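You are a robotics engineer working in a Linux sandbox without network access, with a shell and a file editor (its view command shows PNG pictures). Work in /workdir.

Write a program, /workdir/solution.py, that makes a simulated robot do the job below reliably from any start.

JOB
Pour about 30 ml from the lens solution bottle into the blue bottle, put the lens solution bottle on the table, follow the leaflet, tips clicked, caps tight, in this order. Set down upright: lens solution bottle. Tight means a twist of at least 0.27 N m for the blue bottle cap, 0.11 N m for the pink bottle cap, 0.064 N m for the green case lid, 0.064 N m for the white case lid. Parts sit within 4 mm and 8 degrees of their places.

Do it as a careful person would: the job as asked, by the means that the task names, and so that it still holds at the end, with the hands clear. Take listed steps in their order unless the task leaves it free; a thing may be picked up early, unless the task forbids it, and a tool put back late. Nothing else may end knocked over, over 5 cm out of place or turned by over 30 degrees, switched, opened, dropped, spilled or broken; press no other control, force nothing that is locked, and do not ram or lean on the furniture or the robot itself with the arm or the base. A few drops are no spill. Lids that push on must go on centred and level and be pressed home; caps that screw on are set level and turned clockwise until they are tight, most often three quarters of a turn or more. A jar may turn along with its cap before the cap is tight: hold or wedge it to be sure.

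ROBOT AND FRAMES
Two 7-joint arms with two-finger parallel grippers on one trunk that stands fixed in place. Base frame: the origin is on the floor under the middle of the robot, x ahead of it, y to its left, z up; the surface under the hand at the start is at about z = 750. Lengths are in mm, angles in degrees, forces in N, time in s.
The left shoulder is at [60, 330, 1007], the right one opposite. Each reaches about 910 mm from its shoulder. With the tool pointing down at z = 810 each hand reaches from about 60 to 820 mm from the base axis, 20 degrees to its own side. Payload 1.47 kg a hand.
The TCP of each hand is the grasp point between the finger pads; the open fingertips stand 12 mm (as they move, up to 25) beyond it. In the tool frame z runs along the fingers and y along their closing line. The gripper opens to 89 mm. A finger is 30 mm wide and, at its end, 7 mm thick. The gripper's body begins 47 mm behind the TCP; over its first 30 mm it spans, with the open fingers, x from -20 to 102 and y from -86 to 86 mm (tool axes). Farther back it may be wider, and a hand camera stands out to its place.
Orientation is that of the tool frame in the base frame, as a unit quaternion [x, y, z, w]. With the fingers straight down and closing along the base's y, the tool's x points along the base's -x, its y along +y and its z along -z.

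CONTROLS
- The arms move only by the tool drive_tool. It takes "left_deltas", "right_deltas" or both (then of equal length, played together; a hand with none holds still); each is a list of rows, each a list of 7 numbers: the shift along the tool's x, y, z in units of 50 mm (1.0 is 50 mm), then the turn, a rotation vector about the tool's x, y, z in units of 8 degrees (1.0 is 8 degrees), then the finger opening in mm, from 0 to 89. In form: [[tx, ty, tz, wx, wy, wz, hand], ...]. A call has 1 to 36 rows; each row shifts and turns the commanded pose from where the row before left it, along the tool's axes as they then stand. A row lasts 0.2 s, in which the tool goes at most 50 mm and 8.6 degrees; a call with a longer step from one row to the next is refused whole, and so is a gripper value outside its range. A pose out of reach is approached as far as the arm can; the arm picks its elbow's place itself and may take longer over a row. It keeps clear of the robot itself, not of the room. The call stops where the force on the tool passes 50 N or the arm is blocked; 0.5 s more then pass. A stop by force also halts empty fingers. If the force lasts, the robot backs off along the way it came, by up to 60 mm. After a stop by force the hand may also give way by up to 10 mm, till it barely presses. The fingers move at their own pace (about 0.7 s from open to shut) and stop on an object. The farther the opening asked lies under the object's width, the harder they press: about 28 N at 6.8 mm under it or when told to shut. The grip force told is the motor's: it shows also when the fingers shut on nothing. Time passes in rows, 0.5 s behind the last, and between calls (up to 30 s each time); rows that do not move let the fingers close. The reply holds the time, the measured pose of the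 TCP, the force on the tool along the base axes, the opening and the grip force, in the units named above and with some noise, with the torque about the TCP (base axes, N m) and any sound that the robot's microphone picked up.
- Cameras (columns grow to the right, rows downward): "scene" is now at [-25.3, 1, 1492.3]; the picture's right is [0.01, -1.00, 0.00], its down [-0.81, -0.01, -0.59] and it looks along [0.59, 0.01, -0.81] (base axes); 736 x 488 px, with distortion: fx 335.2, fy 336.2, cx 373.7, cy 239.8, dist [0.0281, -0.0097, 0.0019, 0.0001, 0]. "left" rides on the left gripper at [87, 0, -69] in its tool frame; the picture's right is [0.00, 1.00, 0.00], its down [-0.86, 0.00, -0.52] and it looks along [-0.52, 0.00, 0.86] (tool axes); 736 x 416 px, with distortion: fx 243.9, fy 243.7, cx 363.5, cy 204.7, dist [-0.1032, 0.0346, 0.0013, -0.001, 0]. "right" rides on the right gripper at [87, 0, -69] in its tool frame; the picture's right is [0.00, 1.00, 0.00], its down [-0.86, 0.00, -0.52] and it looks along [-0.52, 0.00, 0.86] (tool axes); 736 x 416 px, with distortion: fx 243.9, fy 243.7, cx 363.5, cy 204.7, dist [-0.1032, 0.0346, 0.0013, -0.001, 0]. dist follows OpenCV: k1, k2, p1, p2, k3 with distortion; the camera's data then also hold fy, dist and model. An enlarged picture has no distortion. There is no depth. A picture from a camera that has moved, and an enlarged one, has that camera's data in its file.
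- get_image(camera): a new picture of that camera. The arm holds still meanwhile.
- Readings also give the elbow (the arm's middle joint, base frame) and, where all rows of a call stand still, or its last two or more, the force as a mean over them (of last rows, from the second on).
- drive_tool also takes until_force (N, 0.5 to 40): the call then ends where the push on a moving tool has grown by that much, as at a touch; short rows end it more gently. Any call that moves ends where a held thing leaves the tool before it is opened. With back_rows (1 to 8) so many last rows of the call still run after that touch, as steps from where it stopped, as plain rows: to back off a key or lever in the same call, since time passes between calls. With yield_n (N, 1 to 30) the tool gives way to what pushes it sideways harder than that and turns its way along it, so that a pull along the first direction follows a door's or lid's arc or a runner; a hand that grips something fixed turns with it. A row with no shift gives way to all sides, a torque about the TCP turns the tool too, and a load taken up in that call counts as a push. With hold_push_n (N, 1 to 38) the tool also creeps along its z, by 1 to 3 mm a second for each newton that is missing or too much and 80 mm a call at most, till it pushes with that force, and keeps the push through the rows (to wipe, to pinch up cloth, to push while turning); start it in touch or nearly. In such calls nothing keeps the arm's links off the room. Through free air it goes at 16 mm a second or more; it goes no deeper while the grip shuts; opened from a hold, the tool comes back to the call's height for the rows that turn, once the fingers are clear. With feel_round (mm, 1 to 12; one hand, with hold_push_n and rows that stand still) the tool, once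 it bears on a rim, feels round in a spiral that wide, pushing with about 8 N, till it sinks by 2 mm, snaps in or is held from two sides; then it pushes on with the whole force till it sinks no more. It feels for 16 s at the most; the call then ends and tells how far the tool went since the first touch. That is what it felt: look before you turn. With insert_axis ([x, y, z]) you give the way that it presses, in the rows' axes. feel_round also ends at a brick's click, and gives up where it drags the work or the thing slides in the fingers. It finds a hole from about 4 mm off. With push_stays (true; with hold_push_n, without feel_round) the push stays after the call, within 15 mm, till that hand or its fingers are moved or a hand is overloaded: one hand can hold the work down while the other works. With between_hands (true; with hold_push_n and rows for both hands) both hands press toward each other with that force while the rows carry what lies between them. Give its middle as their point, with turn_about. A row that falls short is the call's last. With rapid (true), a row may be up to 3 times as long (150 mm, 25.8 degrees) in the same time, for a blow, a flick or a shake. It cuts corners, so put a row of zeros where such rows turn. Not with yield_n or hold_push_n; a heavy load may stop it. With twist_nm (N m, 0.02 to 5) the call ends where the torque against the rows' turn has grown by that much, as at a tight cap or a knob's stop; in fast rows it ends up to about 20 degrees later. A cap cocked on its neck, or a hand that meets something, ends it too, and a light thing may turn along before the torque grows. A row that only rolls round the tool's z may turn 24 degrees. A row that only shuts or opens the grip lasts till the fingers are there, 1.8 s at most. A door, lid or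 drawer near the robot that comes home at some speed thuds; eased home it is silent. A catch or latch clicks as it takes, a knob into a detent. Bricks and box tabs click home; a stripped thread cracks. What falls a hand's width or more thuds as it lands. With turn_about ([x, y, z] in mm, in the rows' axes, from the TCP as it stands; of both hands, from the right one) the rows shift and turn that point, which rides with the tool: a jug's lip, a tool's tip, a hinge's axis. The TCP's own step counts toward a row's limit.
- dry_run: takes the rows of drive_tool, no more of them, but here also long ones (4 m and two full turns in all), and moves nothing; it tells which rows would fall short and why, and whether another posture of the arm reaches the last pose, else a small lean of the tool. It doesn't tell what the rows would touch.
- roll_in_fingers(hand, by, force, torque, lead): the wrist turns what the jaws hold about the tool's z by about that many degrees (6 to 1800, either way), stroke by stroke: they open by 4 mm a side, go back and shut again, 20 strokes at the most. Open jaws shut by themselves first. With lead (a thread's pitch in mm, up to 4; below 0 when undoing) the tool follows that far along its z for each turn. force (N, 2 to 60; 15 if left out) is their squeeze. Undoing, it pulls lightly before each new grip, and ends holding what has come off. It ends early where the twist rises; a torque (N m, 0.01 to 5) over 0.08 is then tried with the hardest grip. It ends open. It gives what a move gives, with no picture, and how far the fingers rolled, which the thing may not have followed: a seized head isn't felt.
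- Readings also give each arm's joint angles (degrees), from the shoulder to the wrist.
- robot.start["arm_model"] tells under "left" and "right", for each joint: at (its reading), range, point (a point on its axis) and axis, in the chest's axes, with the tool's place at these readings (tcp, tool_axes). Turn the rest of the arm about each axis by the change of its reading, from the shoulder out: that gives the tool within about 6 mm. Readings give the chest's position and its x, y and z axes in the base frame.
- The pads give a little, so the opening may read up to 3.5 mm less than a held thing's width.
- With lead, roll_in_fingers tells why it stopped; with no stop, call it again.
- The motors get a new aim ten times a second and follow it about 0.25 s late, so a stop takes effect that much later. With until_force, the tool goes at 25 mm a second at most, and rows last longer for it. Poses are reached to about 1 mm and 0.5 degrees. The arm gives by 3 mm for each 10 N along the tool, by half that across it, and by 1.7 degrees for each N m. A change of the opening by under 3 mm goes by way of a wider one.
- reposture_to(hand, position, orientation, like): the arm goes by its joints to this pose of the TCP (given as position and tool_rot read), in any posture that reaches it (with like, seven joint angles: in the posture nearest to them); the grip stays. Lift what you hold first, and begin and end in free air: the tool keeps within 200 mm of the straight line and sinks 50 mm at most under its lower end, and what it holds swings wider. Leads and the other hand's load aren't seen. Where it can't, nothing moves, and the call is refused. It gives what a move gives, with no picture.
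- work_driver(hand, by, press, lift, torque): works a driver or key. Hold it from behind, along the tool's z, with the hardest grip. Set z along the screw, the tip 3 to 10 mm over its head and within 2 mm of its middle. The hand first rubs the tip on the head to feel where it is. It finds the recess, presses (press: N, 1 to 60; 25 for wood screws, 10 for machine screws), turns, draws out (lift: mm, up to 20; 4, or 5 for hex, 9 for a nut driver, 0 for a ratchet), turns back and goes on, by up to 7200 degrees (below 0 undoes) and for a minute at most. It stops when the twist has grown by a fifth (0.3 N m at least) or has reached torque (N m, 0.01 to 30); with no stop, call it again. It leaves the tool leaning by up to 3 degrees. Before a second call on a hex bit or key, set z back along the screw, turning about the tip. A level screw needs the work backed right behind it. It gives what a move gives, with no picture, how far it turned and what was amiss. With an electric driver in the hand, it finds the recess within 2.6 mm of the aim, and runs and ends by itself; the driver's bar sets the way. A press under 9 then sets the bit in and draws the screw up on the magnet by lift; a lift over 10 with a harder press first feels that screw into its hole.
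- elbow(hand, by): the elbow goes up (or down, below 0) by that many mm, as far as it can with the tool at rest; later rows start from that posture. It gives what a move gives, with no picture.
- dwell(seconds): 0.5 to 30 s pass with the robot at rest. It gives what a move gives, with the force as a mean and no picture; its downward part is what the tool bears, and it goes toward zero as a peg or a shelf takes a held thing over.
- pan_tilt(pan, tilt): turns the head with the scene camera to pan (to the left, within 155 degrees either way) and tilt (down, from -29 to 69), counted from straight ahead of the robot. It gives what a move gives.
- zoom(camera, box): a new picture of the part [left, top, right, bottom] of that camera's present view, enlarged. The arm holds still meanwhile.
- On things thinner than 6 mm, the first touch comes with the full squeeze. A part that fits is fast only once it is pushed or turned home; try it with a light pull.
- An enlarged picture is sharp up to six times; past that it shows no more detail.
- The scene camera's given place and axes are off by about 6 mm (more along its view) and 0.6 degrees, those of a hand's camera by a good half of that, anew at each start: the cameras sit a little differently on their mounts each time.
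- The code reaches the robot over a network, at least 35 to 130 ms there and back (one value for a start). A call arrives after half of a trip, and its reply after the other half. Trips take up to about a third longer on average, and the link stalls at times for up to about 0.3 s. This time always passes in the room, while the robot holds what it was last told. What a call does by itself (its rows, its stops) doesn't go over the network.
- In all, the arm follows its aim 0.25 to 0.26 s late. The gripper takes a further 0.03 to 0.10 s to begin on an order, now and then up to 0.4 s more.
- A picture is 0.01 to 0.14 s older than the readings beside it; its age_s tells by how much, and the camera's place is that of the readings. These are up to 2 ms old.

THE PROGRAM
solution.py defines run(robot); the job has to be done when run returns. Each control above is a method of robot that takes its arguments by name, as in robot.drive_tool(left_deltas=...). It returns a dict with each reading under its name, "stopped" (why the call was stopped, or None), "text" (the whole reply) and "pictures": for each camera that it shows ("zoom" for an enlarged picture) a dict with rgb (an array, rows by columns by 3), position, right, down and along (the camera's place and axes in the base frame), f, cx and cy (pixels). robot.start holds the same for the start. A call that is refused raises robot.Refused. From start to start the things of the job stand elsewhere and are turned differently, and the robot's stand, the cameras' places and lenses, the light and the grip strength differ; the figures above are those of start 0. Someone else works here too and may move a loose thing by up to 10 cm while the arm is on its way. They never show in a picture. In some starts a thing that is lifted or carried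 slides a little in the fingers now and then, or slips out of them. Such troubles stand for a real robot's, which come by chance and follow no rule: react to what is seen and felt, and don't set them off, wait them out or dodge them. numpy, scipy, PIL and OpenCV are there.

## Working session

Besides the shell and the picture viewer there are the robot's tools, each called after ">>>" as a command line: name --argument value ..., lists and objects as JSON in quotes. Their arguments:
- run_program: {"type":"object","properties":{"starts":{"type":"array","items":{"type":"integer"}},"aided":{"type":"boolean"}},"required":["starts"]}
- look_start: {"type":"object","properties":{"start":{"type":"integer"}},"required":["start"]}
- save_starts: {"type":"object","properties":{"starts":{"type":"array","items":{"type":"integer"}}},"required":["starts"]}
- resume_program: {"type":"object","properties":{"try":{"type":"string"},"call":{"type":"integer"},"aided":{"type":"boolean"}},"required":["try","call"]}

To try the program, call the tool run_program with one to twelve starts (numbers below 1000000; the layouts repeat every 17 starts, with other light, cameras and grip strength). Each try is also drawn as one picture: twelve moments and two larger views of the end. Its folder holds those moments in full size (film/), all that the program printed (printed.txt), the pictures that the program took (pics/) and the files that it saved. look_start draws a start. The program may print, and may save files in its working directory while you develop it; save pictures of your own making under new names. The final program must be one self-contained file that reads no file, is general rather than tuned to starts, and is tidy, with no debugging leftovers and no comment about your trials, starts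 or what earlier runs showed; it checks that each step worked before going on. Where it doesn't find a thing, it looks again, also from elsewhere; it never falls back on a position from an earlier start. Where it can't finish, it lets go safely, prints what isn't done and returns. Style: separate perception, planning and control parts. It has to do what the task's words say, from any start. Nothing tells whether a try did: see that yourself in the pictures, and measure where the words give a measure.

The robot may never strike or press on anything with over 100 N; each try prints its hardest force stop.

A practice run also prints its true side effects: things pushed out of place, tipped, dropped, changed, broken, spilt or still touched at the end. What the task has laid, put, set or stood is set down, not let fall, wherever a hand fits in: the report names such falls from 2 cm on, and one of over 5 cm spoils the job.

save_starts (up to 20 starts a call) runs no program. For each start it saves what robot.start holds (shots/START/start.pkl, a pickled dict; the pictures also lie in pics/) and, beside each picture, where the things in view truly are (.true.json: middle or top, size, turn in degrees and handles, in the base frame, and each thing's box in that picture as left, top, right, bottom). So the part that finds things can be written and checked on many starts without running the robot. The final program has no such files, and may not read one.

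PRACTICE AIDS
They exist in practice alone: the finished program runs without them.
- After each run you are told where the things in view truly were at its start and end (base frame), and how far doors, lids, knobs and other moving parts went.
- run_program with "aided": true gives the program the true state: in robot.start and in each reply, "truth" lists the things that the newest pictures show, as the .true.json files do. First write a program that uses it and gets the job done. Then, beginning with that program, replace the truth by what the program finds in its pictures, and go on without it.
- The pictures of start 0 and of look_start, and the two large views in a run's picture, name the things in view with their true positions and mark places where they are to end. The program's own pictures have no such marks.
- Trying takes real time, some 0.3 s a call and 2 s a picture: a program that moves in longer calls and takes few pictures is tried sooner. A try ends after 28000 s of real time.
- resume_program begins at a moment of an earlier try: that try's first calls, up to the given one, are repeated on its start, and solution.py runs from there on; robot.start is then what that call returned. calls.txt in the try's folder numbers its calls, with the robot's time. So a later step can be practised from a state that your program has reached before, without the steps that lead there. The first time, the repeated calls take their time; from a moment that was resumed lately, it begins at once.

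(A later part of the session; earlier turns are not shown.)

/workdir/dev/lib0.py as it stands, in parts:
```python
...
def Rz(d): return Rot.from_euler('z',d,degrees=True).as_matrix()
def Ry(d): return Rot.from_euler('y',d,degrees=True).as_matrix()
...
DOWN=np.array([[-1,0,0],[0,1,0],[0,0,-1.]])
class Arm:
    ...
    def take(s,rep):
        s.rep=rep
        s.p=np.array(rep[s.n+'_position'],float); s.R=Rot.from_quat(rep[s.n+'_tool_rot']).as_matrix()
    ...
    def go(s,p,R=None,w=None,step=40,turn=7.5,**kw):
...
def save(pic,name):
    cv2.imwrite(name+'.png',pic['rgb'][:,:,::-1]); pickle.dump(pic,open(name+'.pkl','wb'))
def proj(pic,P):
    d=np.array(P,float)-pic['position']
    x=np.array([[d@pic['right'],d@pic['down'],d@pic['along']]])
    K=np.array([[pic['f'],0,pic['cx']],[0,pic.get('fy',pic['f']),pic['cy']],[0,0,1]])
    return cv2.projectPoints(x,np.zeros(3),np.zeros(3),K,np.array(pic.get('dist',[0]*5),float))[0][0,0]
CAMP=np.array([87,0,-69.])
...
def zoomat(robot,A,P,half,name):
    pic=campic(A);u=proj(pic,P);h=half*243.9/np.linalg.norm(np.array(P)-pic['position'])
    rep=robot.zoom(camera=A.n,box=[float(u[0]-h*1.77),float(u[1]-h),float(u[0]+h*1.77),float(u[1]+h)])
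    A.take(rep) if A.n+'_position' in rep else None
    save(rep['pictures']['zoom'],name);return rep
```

>>> run_program --starts '[6]' --aided true

```text
start 6: the program ran to its end; ended at 57 s after 55 calls; force stops 0; side effects: none; picture: runs/004_start6/film.png
truly, at the start (base frame, mm): lens solution bottle middle [385.0, 372.0, 828.0], turned -132.0 degrees; blue bottle middle [511.0, 87.0, 796.0], turned 46.0 degrees; table top [665.0, 80.0, 750.0], turned -90.0 degrees; travel caddy middle [317.0, -65.0, 772.0], turned -118.0 degrees; pink bottle middle [496.0, -308.0, 796.0], turned -132.0 degrees; twin case middle [479.0, 17.0, 767.0], turned 34.0 degrees; blue dropper tip middle [285.0, 215.0, 770.0], turned 165.0 degrees; blue bottle cap middle [515.0, 146.0, 775.0], turned 18.0 degrees; pink dropper tip middle [505.0, -194.0, 770.0], turned 8.0 degrees; pink bottle cap middle [332.0, -276.0, 775.0], turned 1.0 degrees; green case lid middle [332.0, 249.0, 764.0], turned -67.0 degrees; white case lid middle [424.0, -104.0, 764.0], turned -80.0 degrees; cream work board middle [415.0, -55.0, 754.0], turned -89.0 degrees; lens solution bottle flip lid middle [523.0, 446.0, 771.0], turned to -0.0 degrees (shut 0.0, open 150.0); lens solution bottle cap middle [523.0, 445.0, 759.0], turned -72.0 degrees; leaflet middle [715.0, -70.0, 883.0], turned -94.0 degrees
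truly, at the end (base frame, mm): lens solution bottle middle [385.0, 372.0, 828.0], turned -132.0 degrees; blue bottle middle [511.0, 87.0, 796.0], turned 46.0 degrees; table top [665.0, 80.0, 750.0], turned -90.0 degrees; travel caddy middle [317.0, -65.0, 772.0], turned -118.0 degrees; pink bottle middle [496.0, -308.0, 796.0], turned -132.0 degrees; twin case middle [479.0, 17.0, 767.0], turned 34.0 degrees; blue dropper tip middle [285.0, 215.0, 770.0], turned 165.0 degrees; blue bottle cap middle [515.0, 146.0, 775.0], turned 18.0 degrees; pink dropper tip middle [505.0, -194.0, 770.0], turned 8.0 degrees; pink bottle cap middle [332.0, -276.0, 775.0], turned 1.0 degrees; green case lid middle [332.0, 249.0, 764.0], turned -67.0 degrees; white case lid middle [424.0, -104.0, 764.0], turned -80.0 degrees; cream work board middle [415.0, -55.0, 754.0], turned -89.0 degrees; leaflet middle [715.0, -70.0, 883.0], turned -94.0 degrees; lens solution bottle flip lid middle [523.0, 446.0, 771.0], turned to -0.0 degrees (shut 0.0, open 150.0); lens solution bottle cap middle [523.0, 445.0, 759.0], turned -72.0 degrees
truly, parts that move: lens solution bottle flip lid turns from 0 (shut) to 150 (open) degrees: -0 at the start, -0 to -0 on the way, -0 at the end
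zero [-0.1  0.1 -0.1] [0.0, 1.0, 0.0, 0.0]
zero [-0.1  0.1  0. ] [0.0, 1.0, 0.0, 0.0]
zero [-0.1  0.1  0. ] [0.0, 1.0, 0.0, 0.0]
zero [-0.1  0.1  0. ] [0.0, 1.0, 0.0, 0.0]
zero [-0.1  0.1  0. ] [0.0, 1.0, 0.0, 0.0]
zero [-0.1  0.1  0. ] [0.0, 1.0, 0.0, 0.0]
pm [0.  0.8 0.1] [0.0, 1.0, 0.0, 0.0]
pm [ 0.8 -0.1 -0.7] [0.0, 1.0, 0.0, 0.0]
pm [-0.1  1.1 -0.3] [0.0, 1.0, 0.0, 0.0]
pm [-1.3  0.  -0.6] [0.0, 1.0, 0.0, 0.0]
pm [-1.6  1.6 -0.7] [0.0, 1.0, 0.0, -0.001]
pm [-0.8  1.6  0.2] [0.0, 1.0, -0.001, 0.0]
pm [-0.2 -0.3  0.4] [0.0, 1.0, 0.0, 0.0]
pm [ 0.3 -0.1  0.3] [0.0, 1.0, -0.001, 0.0]
pm [-0.4  1.9 -0.1] [0.0, 1.0, 0.0, -0.001]
pm [1.  2.2 1. ] [0.0, 1.0, 0.0, 0.0]
pm [-0.4  0.  -0.6] [0.0, 1.0, 0.0, 0.0]
pm [ 0.3  0.3 -0.2] [0.0, 1.0, 0.0, 0.0]
small [ 0.1  0.4 -0.9] [0.0, 1.0, 0.0, 0.0]
small [ 0.1  0.4 -0.7] [0.0, 1.0, 0.0, 0.0]
small [-0.5 -0.3 -1.8] [0.0, 1.0, 0.0, 0.0]
small [-0.5 -0.2 -1.6] [0.0, 1.0, 0.0, 0.0]
small [-0.6 -0.2 -2.8] [0.0, 1.0, 0.0, 0.0]
small [-0.4  0.  -3.8] [0.0, 1.0, 0.0, 0.0]
small [ 0.1  0.6 -3.8] [0.0, 1.0, 0.0, 0.0]
small [ 0.2  0.6 -3.8] [0.0, 1.0, 0.0, 0.0]
small [ 0.2  0.6 -3.8] [0.0, 1.0, 0.0, 0.0]
small [ 0.2  0.7 -4.6] [0.0, 1.0, 0.0, 0.0]
small [ 0.2  0.6 -4.6] [0.0, 1.0, 0.0, 0.0]
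small [-0.6  0.  -6. ] [0.0, 1.0, 0.0, -0.001]
dict_keys(['stopped', 'text', '5.55 times; it has an f, cx and cy of its own', 'truth', 'pictures'])
```

```bash
cd /workdir; cat > dev/mont.py <<'E'
import sys
from PIL import Image
# usage: mont.py cols scale rot files...
cols=int(sys.argv[1]);sc=float(sys.argv[2]);rot=int(sys.argv[3]);fs=sys.argv[4:]
ims=[Image.open(f).convert('RGB').rotate(rot) for f in fs]
ims=[i.resize((int(i.width*sc),int(i.height*sc)),Image.LANCZOS) for i in ims]
w=max(i.width for i in ims);h=max(i.height for i in ims)
W=Image.new('RGB',(w*cols,h*((len(ims)+cols-1)//cols)))
for k,i in enumerate(ims): W.paste(i,((k%cols)*w,(k//cols)*h))
W.save('/workdir/pics/t.png')
E
cd runs/004_start6; python3 - <<'E'
from PIL import Image
import glob
fs=sorted(glob.glob('*_top.png')+glob.glob('*_side.png'))
W=Image.new('RGB',(416*4,416*3))
for i,f in enumerate(fs):
    W.paste(Image.open(f).rotate(180).crop((160,0,576,416)),((i%4)*416,(i//4)*416))
W.save('/workdir/pics/t.png')
E
```

```text
(no output)
```

View /workdir/pics/t.png

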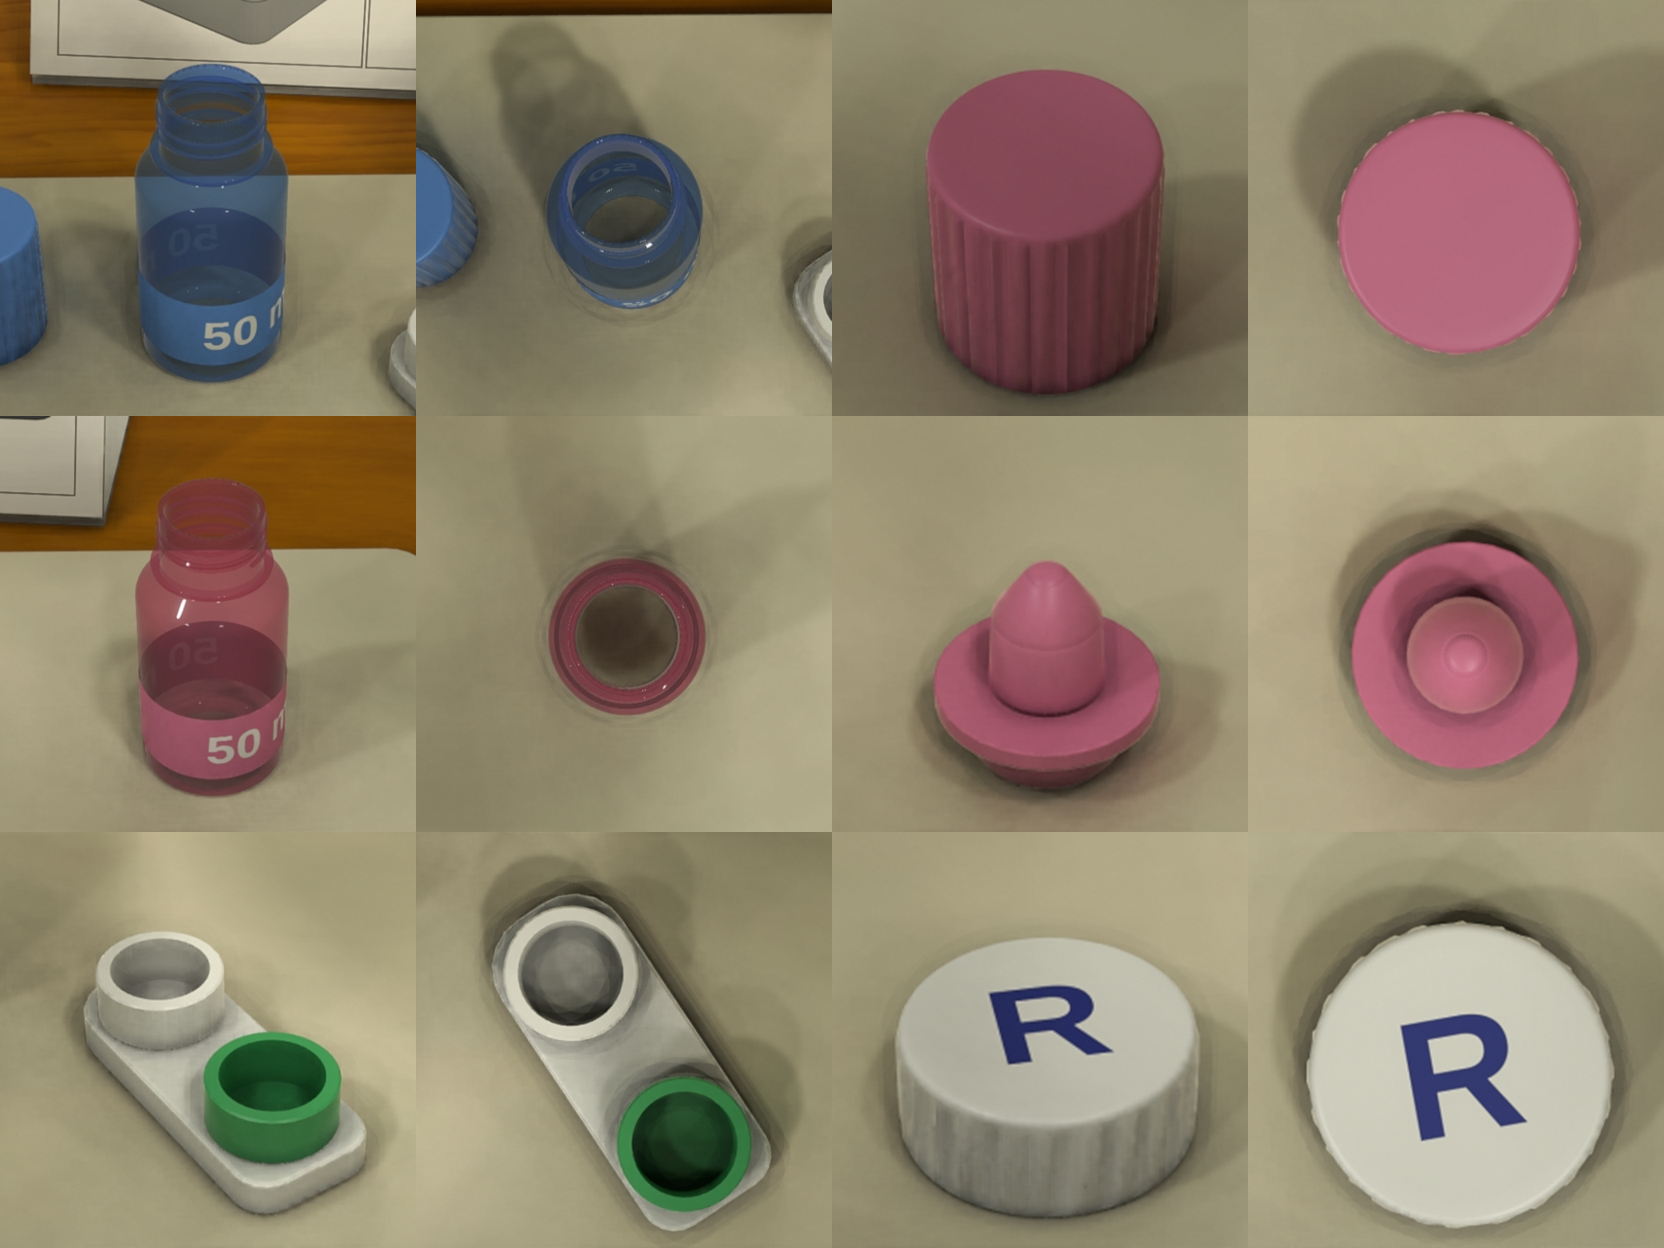

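```bash
cd /workdir; cat dev/lib0.py > solution.py; cat >> solution.py <<'E'
def run(robot):
    L=Arm(robot,'left');R=Arm(robot,'right')
    P=np.array([430,130,950.])
    L.go(P,DOWN)
    def look(A,P,d,el,az):
        a=np.array([np.cos(np.radians(el))*np.cos(np.radians(az)),np.cos(np.radians(el))*np.sin(np.radians(az)),-np.sin(np.radians(el))])
        Rr=Rz(az)@Ry(-(90-el-31.13))@DOWN
        cam=np.array(P)-a*d
        p=cam-Rr@CAMP
        return A.go(p,Rr)
    R.go([430,-200,1100],Rz(90)@DOWN)
    rep=look(R,P+[0,0,60],400,0,90);print(rep['text'])
    L.take(rep)
    zoomat(robot,R,P+[0,0,90],140,'side89');print('side89',L.p,L.R)
    L.go(P,Rz(-90)@DOWN)
    zoomat(robot,R,P+[0,0,90],140,'front89');print(L.p,L.R)
    for w in (60,40,31,10):
        rep=L.go(P,Rz(-90)@DOWN,w=w);rep=robot.dwell(seconds=1);L.take(rep);print(w,rep['left_width'],L.p)
        zoomat(robot,R,P+[0,0,35],65,'front%d'%w)
    L.go(P,DOWN,w=36)
    zoomat(robot,R,P+[0,0,35],65,'side36');print(L.p)
E
```

```text
(no output)
```

>>> run_program --starts '[6]'

```text
start 6: the program crashed; ended at 8 s after 4 calls; force stops 0; side effects: none; picture: runs/005_start6/film.png
truly, at the start (base frame, mm): lens solution bottle middle [385.0, 372.0, 828.0], turned -132.0 degrees; blue bottle middle [511.0, 87.0, 796.0], turned 46.0 degrees; table top [665.0, 80.0, 750.0], turned -90.0 degrees; travel caddy middle [317.0, -65.0, 772.0], turned -118.0 degrees; pink bottle middle [496.0, -308.0, 796.0], turned -132.0 degrees; twin case middle [479.0, 17.0, 767.0], turned 34.0 degrees; blue dropper tip middle [285.0, 215.0, 770.0], turned 165.0 degrees; blue bottle cap middle [515.0, 146.0, 775.0], turned 18.0 degrees; pink dropper tip middle [505.0, -194.0, 770.0], turned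 8.0 degrees; pink bottle cap middle [332.0, -276.0, 775.0], turned 1.0 degrees; green case lid middle [332.0, 249.0, 764.0], turned -67.0 degrees; white case lid middle [424.0, -104.0, 764.0], turned -80.0 degrees; cream work board middle [415.0, -55.0, 754.0], turned -89.0 degrees; lens solution bottle flip lid middle [523.0, 446.0, 771.0], turned to -0.0 degrees (shut 0.0, open 150.0); lens solution bottle cap middle [523.0, 445.0, 759.0], turned -72.0 degrees; leaflet middle [715.0, -70.0, 883.0], turned -94.0 degrees
truly, at the end (base frame, mm): lens solution bottle middle [385.0, 372.0, 828.0], turned -132.0 degrees; blue bottle middle [511.0, 87.0, 796.0], turned 46.0 degrees; table top [665.0, 80.0, 750.0], turned -90.0 degrees; travel caddy middle [317.0, -65.0, 772.0], turned -118.0 degrees; pink bottle middle [496.0, -308.0, 796.0], turned -132.0 degrees; twin case middle [479.0, 17.0, 767.0], turned 34.0 degrees; blue dropper tip middle [285.0, 215.0, 770.0], turned 165.0 degrees; blue bottle cap middle [515.0, 146.0, 775.0], turned 18.0 degrees; pink dropper tip middle [505.0, -194.0, 770.0], turned 8.0 degrees; pink bottle cap middle [332.0, -276.0, 775.0], turned 1.0 degrees; green case lid middle [332.0, 249.0, 764.0], turned -67.0 degrees; white case lid middle [424.0, -104.0, 764.0], turned -80.0 degrees; cream work board middle [415.0, -55.0, 754.0], turned -89.0 degrees; leaflet middle [715.0, -70.0, 883.0], turned -94.0 degrees; lens solution bottle flip lid middle [523.0, 446.0, 771.0], turned to -0.0 degrees (shut 0.0, open 150.0); lens solution bottle cap middle [523.0, 445.0, 759.0], turned -72.0 degrees
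truly, parts that move: lens solution bottle flip lid turns from 0 (shut) to 150 (open) degrees: -0 at the start, -0 to -0 on the way, -0 at the end
time: 7.5
left_position: [427.0, 129.8, 952.2]
left_tool_rot: [0.0, 1.0, 0.0, 0.0]
left_wrist_force: [0.4, 0.5, -0.2]
left_moment: [0.01, -0.03, -0.01]
left_width: 88.6
left_grip_force: 0.1
left_joint angles: [50.2, -9.4, -20.6, 129.0, -3.8, 59.8, -148.3]
left_elbow: [75.3, 341.7, 1303.3]
right_position: [427.2, -186.6, 1087.4]
right_tool_rot: [-0.676, 0.727, 0.087, 0.083]
right_wrist_force: [-1.1, -0.6, -0.5]
right_moment: [-0.01, 0.02, 0.02]
right_width: 89.1
right_grip_force: 0.0
right_joint angles: [169.6, -107.1, -11.1, 109.0, -82.6, 155.5, -175.4]
right_elbow: [352.4, -373.2, 970.6]
right hand out of reach, approached as far as the arm can: row 3 (row 3: the arm would meet the robot's body; short by 6.0 mm and 6.0 degrees)
right joints allow a turn about the tool's z of: [360.0, 0.0]
chest position: [0.0, 0.1, 1007.0]
chest axes: [[1.0, 0.0, 0.0], [0.0, 1.0, 0.0], [0.0, 0.0, 1.0]]
Traceback (most recent call last):
  File "solution.py", line 59, in run
    zoomat(robot,R,P+[0,0,90],140,'side89');print('side89',L.p,L.R)
    ~~~~~~^^^^^^^^^^^^^^^^^^^^^^^^^^^^^^^^^
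  File "solution.py", line 43, in zoomat
    rep=robot.zoom(camera=A.n,box=[float(u[0]-h*1.77),float(u[1]-h),float(u[0]+h*1.77),float(u[1]+h)])
Refused: 433.97143437404486 is not a number from 0 to 416
```

```bash
cd /workdir; cat dev/lib0.py > solution.py; cat >> solution.py <<'E'
def run(robot):
    L=Arm(robot,'left');R=Arm(robot,'right')
    sc=robot.start['pictures']['scene']
    P=np.array([430,250,960.])
    d=P-sc['position'];az=np.degrees(np.arctan2(d[1],d[0]));print(az)
    def z(C,half,name):
        u=proj(sc,C);h=half*sc['f']/np.linalg.norm(C-sc['position'])
        b=[max(0,u[0]-h*1.5),max(0,u[1]-h),min(736,u[0]+h*1.5),min(488,u[1]+h)]
        rep=robot.zoom(camera='scene',box=[float(v) for v in b]);p=rep['pictures']['zoom'];p['tcp']=L.p;p['R']=L.R;save(p,name)
    L.go(P,Rz(az)@DOWN)
    z(P+[0,0,90],125,'front89')
    for w in (60,40,31,10):
        rep=L.go(P,w=w);rep=robot.dwell(seconds=1);L.take(rep);print(w,rep['left_width'],L.p)
        z(P+[0,0,40],65,'front%d'%w)
    L.go(P,Rz(az+90)@DOWN,w=36)
    z(P+[0,0,40],65,'side36');z(P+[0,0,90],125,'side')
    L.go(P+[0,0,-100]+[100,-100,0],w=36) if 0 else None
    z(np.array([385,372,828.]),95,'lsb')
    z(np.array([511,87,796.]),50,'bb')
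E
```

```text
(no output)
```

>>> run_program --starts '[6]' --aided true

```text
start 6: the program ran to its end; ended at 16 s after 19 calls; force stops 0; side effects: none; picture: runs/006_start6/film.png
truly, at the start (base frame, mm): lens solution bottle middle [385.0, 372.0, 828.0], turned -132.0 degrees; blue bottle middle [511.0, 87.0, 796.0], turned 46.0 degrees; table top [665.0, 80.0, 750.0], turned -90.0 degrees; travel caddy middle [317.0, -65.0, 772.0], turned -118.0 degrees; pink bottle middle [496.0, -308.0, 796.0], turned -132.0 degrees; twin case middle [479.0, 17.0, 767.0], turned 34.0 degrees; blue dropper tip middle [285.0, 215.0, 770.0], turned 165.0 degrees; blue bottle cap middle [515.0, 146.0, 775.0], turned 18.0 degrees; pink dropper tip middle [505.0, -194.0, 770.0], turned 8.0 degrees; pink bottle cap middle [332.0, -276.0, 775.0], turned 1.0 degrees; green case lid middle [332.0, 249.0, 764.0], turned -67.0 degrees; white case lid middle [424.0, -104.0, 764.0], turned -80.0 degrees; cream work board middle [415.0, -55.0, 754.0], turned -89.0 degrees; lens solution bottle flip lid middle [523.0, 446.0, 771.0], turned to -0.0 degrees (shut 0.0, open 150.0); lens solution bottle cap middle [523.0, 445.0, 759.0], turned -72.0 degrees; leaflet middle [715.0, -70.0, 883.0], turned -94.0 degrees
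truly, at the end (base frame, mm): lens solution bottle middle [385.0, 372.0, 828.0], turned -132.0 degrees; blue bottle middle [511.0, 87.0, 796.0], turned 46.0 degrees; table top [665.0, 80.0, 750.0], turned -90.0 degrees; travel caddy middle [317.0, -65.0, 772.0], turned -118.0 degrees; pink bottle middle [496.0, -308.0, 796.0], turned -132.0 degrees; twin case middle [479.0, 17.0, 767.0], turned 34.0 degrees; blue dropper tip middle [285.0, 215.0, 770.0], turned 165.0 degrees; blue bottle cap middle [515.0, 146.0, 775.0], turned 18.0 degrees; pink dropper tip middle [505.0, -194.0, 770.0], turned 8.0 degrees; pink bottle cap middle [332.0, -276.0, 775.0], turned 1.0 degrees; green case lid middle [332.0, 249.0, 764.0], turned -67.0 degrees; white case lid middle [424.0, -104.0, 764.0], turned -80.0 degrees; lens solution bottle flip lid middle [523.0, 446.0, 771.0], turned to -0.0 degrees (shut 0.0, open 150.0); lens solution bottle cap middle [523.0, 445.0, 759.0], turned -72.0 degrees; cream work board middle [415.0, -55.0, 754.0], turned -89.0 degrees; leaflet middle [715.0, -70.0, 883.0], turned -94.0 degrees
truly, parts that move: lens solution bottle flip lid turns from 0 (shut) to 150 (open) degrees: -0 at the start, -0 to -0 on the way, -0 at the end
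-53.48608557036775
60 59.9 [430.5 251.1 960.1]
40 39.8 [429.  250.  958.9]
31 30.6 [429.7 250.5 959.8]
10 9.9 [430.4 249.7 959.9]
```

```bash
cd /workdir; cat > dev/ortho.py <<'E'
import numpy as np,cv2,pickle
def projp(pic,P):
    d=np.asarray(P,float)-pic['position']
    x=d@pic['right'];y=d@pic['down'];z=d@pic['along']
    x=x/z;y=y/z
    if 'dist' in pic:
        k1,k2,p1,p2,k3=pic['dist'];r2=x*x+y*y;g=1+k1*r2+k2*r2*r2+k3*r2**3
        x,y=x*g+2*p1*x*y+p2*(r2+2*x*x),y*g+p1*(r2+2*y*y)+2*p2*x*y
    return np.stack([x*pic['f']+pic['cx'],y*pic.get('fy',pic['f'])+pic['cy']],-1)
def ortho(pic,O,U,V,ur,vr,s,grid=10,gamma=1):
    """plane through O; U to the right, V up."""
    us=np.arange(ur[0],ur[1],1/s);vs=np.arange(vr[1],vr[0],-1/s)
    P=np.array(O,float)+us[None,:,None]*np.array(U,float)+vs[:,None,None]*np.array(V,float)
    uv=projp(pic,P).astype(np.float32)
    im=cv2.remap(np.ascontiguousarray(pic['rgb'][:,:,::-1]),uv[...,0],uv[...,1],cv2.INTER_CUBIC)
    if gamma!=1: im=(255*(im/255.)**gamma).astype(np.uint8)
    if grid:
        ov=im.copy()
        for u in range(int(np.ceil(ur[0]/grid))*grid,int(ur[1]),grid):
            x=int(round((u-ur[0])*s));cv2.line(ov,(x,0),(x,im.shape[0]),(0,255,255) if u==0 else (255,255,0),1)
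        for v in range(int(np.ceil(vr[0]/grid))*grid,int(vr[1]),grid):
            y=int(round((vr[1]-v)*s));cv2.line(ov,(0,y),(im.shape[1],y),(0,255,255) if v==0 else (255,255,0),1)
        im=cv2.addWeighted(im,.7,ov,.3,0)
        g2=grid*2
        for u in range(int(np.ceil(ur[0]/g2))*g2,int(ur[1]),g2): cv2.putText(im,str(u),(int((u-ur[0])*s),12),0,.4,(0,0,255),1)
        for v in range(int(np.ceil(vr[0]/g2))*g2,int(vr[1]),g2): cv2.putText(im,str(v),(0,int((vr[1]-v)*s)),0,.4,(0,0,255),1)
    return im
def load(f): return pickle.load(open(f,'rb'))
def tile(ims,cols,out='/workdir/pics/t.png'):
    h=max(i.shape[0] for i in ims);w=max(i.shape[1] for i in ims)
    W=np.zeros((h*((len(ims)+cols-1)//cols),w*cols,3),np.uint8)
    for k,i in enumerate(ims): W[(k//cols)*h:(k//cols)*h+i.shape[0],(k%cols)*w:(k%cols)*w+i.shape[1]]=i
    cv2.imwrite(out,W)
E
cd dev; python3 - <<'E'
from ortho import *
ims=[]
d='../runs/006_start6/'
p=load(d+'front89.pkl');ims.append(ortho(p,p['tcp'],p['R'][:,1],[0,0,1],(-120,120),(-30,210),2.5,gamma=.6))
p=load(d+'side.pkl');ims.append(ortho(p,p['tcp'],p['R'][:,0],[0,0,1],(-100,140),(-30,210),2.5,gamma=.6))
for n in ['front40','front10']:
    p=load(d+n+'.pkl');ims.append(ortho(p,p['tcp'],p['R'][:,1],[0,0,1],(-75,75),(-30,110),4,gamma=.5))
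tile(ims,2)
E
```

```text
(no output)
```

View /workdir/pics/t.png

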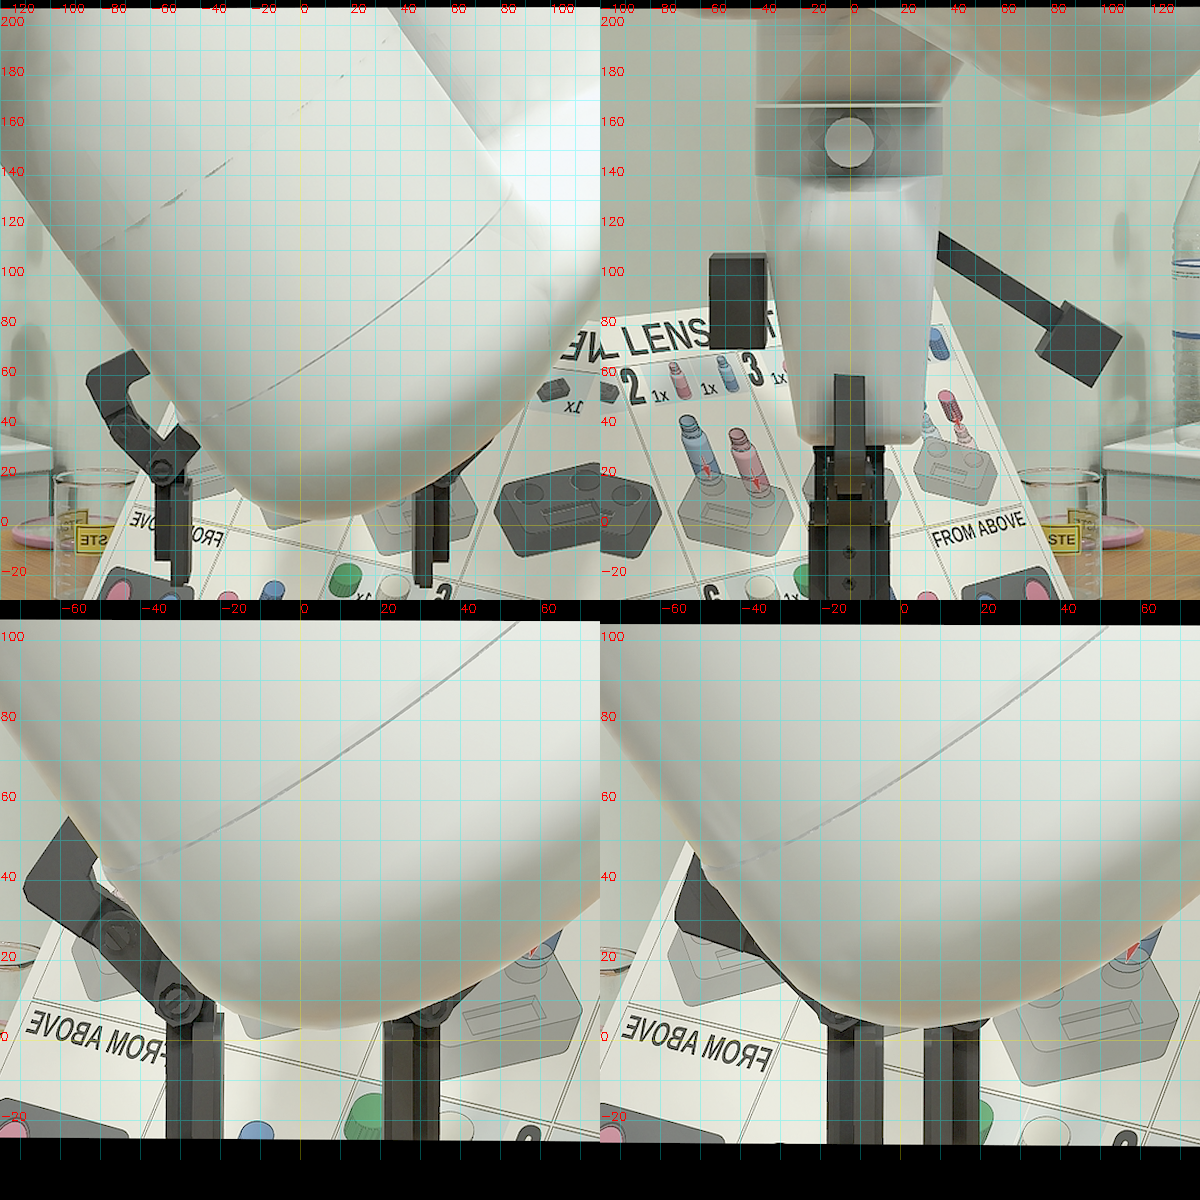

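```bash
cd /workdir; sed -i "s/L=Arm(robot,'left');R=Arm(robot,'right')/R=Arm(robot,'left');L=Arm(robot,'right');R.go([330,330,1250])/; s/P=np.array(\[430,250,960.\])/P=np.array([560,60,1060.])/; s/z(P+\[0,0,40\],65/z(P+[0,0,25],70/g" solution.py; cd dev; python3 - <<'E'
from ortho import *
ims=[]
p=load('../runs/003_start6/caddy.pkl')
a=np.radians(-118);U=np.array([np.cos(a),np.sin(a),0]);V=np.array([-np.sin(a),np.cos(a),0])
ims.append(ortho(p,[317,-65,786],U,V,(-80,80),(-60,60),6,gamma=.6))
d='../runs/006_start6/'
p=load(d+'lsb.pkl');ims.append(ortho(p,[385,372,750],p['right'],[0,0,1],(-60,60),(-30,170),3.6))
tile(ims,2)
E
```

```text
(no output)
```

View /workdir/pics/t.png

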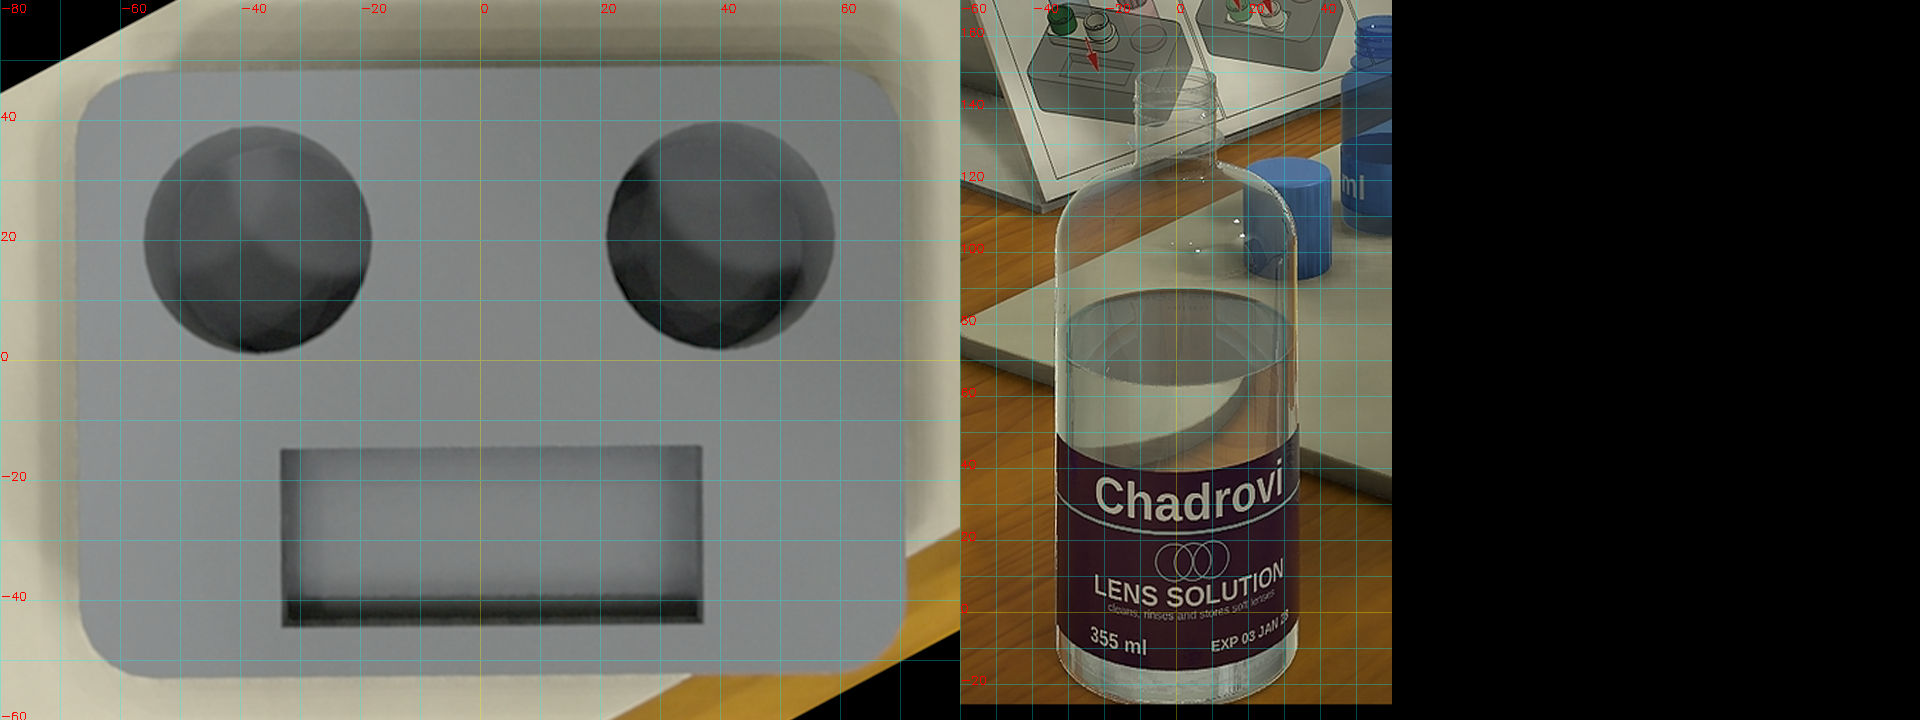

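>>> run_program --starts '[6]' --aided true

```text
start 6: the program ran to its end; ended at 18 s after 20 calls; force stops 0; side effects: none; picture: runs/007_start6/film.png
truly, at the start (base frame, mm): lens solution bottle middle [385.0, 372.0, 828.0], turned -132.0 degrees; blue bottle middle [511.0, 87.0, 796.0], turned 46.0 degrees; table top [665.0, 80.0, 750.0], turned -90.0 degrees; travel caddy middle [317.0, -65.0, 772.0], turned -118.0 degrees; pink bottle middle [496.0, -308.0, 796.0], turned -132.0 degrees; twin case middle [479.0, 17.0, 767.0], turned 34.0 degrees; blue dropper tip middle [285.0, 215.0, 770.0], turned 165.0 degrees; blue bottle cap middle [515.0, 146.0, 775.0], turned 18.0 degrees; pink dropper tip middle [505.0, -194.0, 770.0], turned 8.0 degrees; pink bottle cap middle [332.0, -276.0, 775.0], turned 1.0 degrees; green case lid middle [332.0, 249.0, 764.0], turned -67.0 degrees; white case lid middle [424.0, -104.0, 764.0], turned -80.0 degrees; cream work board middle [415.0, -55.0, 754.0], turned -89.0 degrees; lens solution bottle flip lid middle [523.0, 446.0, 771.0], turned to -0.0 degrees (shut 0.0, open 150.0); lens solution bottle cap middle [523.0, 445.0, 759.0], turned -72.0 degrees; leaflet middle [715.0, -70.0, 883.0], turned -94.0 degrees
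truly, at the end (base frame, mm): lens solution bottle middle [385.0, 372.0, 828.0], turned -132.0 degrees; blue bottle middle [511.0, 87.0, 796.0], turned 46.0 degrees; table top [665.0, 80.0, 750.0], turned -90.0 degrees; travel caddy middle [317.0, -65.0, 772.0], turned -118.0 degrees; pink bottle middle [496.0, -308.0, 796.0], turned -132.0 degrees; twin case middle [479.0, 17.0, 767.0], turned 34.0 degrees; blue dropper tip middle [285.0, 215.0, 770.0], turned 165.0 degrees; blue bottle cap middle [515.0, 146.0, 775.0], turned 18.0 degrees; pink dropper tip middle [505.0, -194.0, 770.0], turned 8.0 degrees; pink bottle cap middle [332.0, -276.0, 775.0], turned 1.0 degrees; green case lid middle [332.0, 249.0, 764.0], turned -67.0 degrees; white case lid middle [424.0, -104.0, 764.0], turned -80.0 degrees; leaflet middle [715.0, -70.0, 883.0], turned -94.0 degrees; cream work board middle [415.0, -55.0, 754.0], turned -89.0 degrees
truly, parts that move: lens solution bottle flip lid turns from 0 (shut) to 150 (open) degrees: -0 at the start, -0 to -0 on the way, -0 at the end
-53.928940134756296
60 88.6 [ 559.8   58.9 1059.4]
40 88.6 [ 559.9   60.4 1060.3]
31 88.6 [ 559.9   60.4 1060.3]
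10 88.6 [ 560.6   59.4 1059.3]
```

```bash
cd /workdir/dev; python3 - <<'E'
from ortho import *
ims=[]
d='../runs/007_start6/'
for n in ['front89','front40','front10']:
    p=load(d+n+'.pkl');ims.append(ortho(p,p['tcp']-[0,0,13],p['R'][:,1],[0,0,1],(-90,30),(-30,110),4.5,gamma=.5))
d='../runs/004_start6/'
for n,c,h in [('pink_bottle',[496,-308,758],(-20,100)),('pink_dropper_tip',[505,-194,758],(-14,34))]:
    p=load(d+n+'_side.pkl');ims.append(ortho(p,c,[0,-1,0],[0,0,1],(-(h[1]-h[0])/2.4,(h[1]-h[0])/2.4),h,630/(h[1]-h[0]),grid=5 if h[1]>50 else 2))
p=load(d+'twin_case_top.pkl');a=np.radians(34);U=np.array([np.cos(a),np.sin(a),0]);V=np.array([-np.sin(a),np.cos(a),0])
ims.append(ortho(p,[479,17,776],V,U,(-25,25),(-40,40),7.5,grid=5))
tile(ims,3)
E
```

```text
(no output)
```

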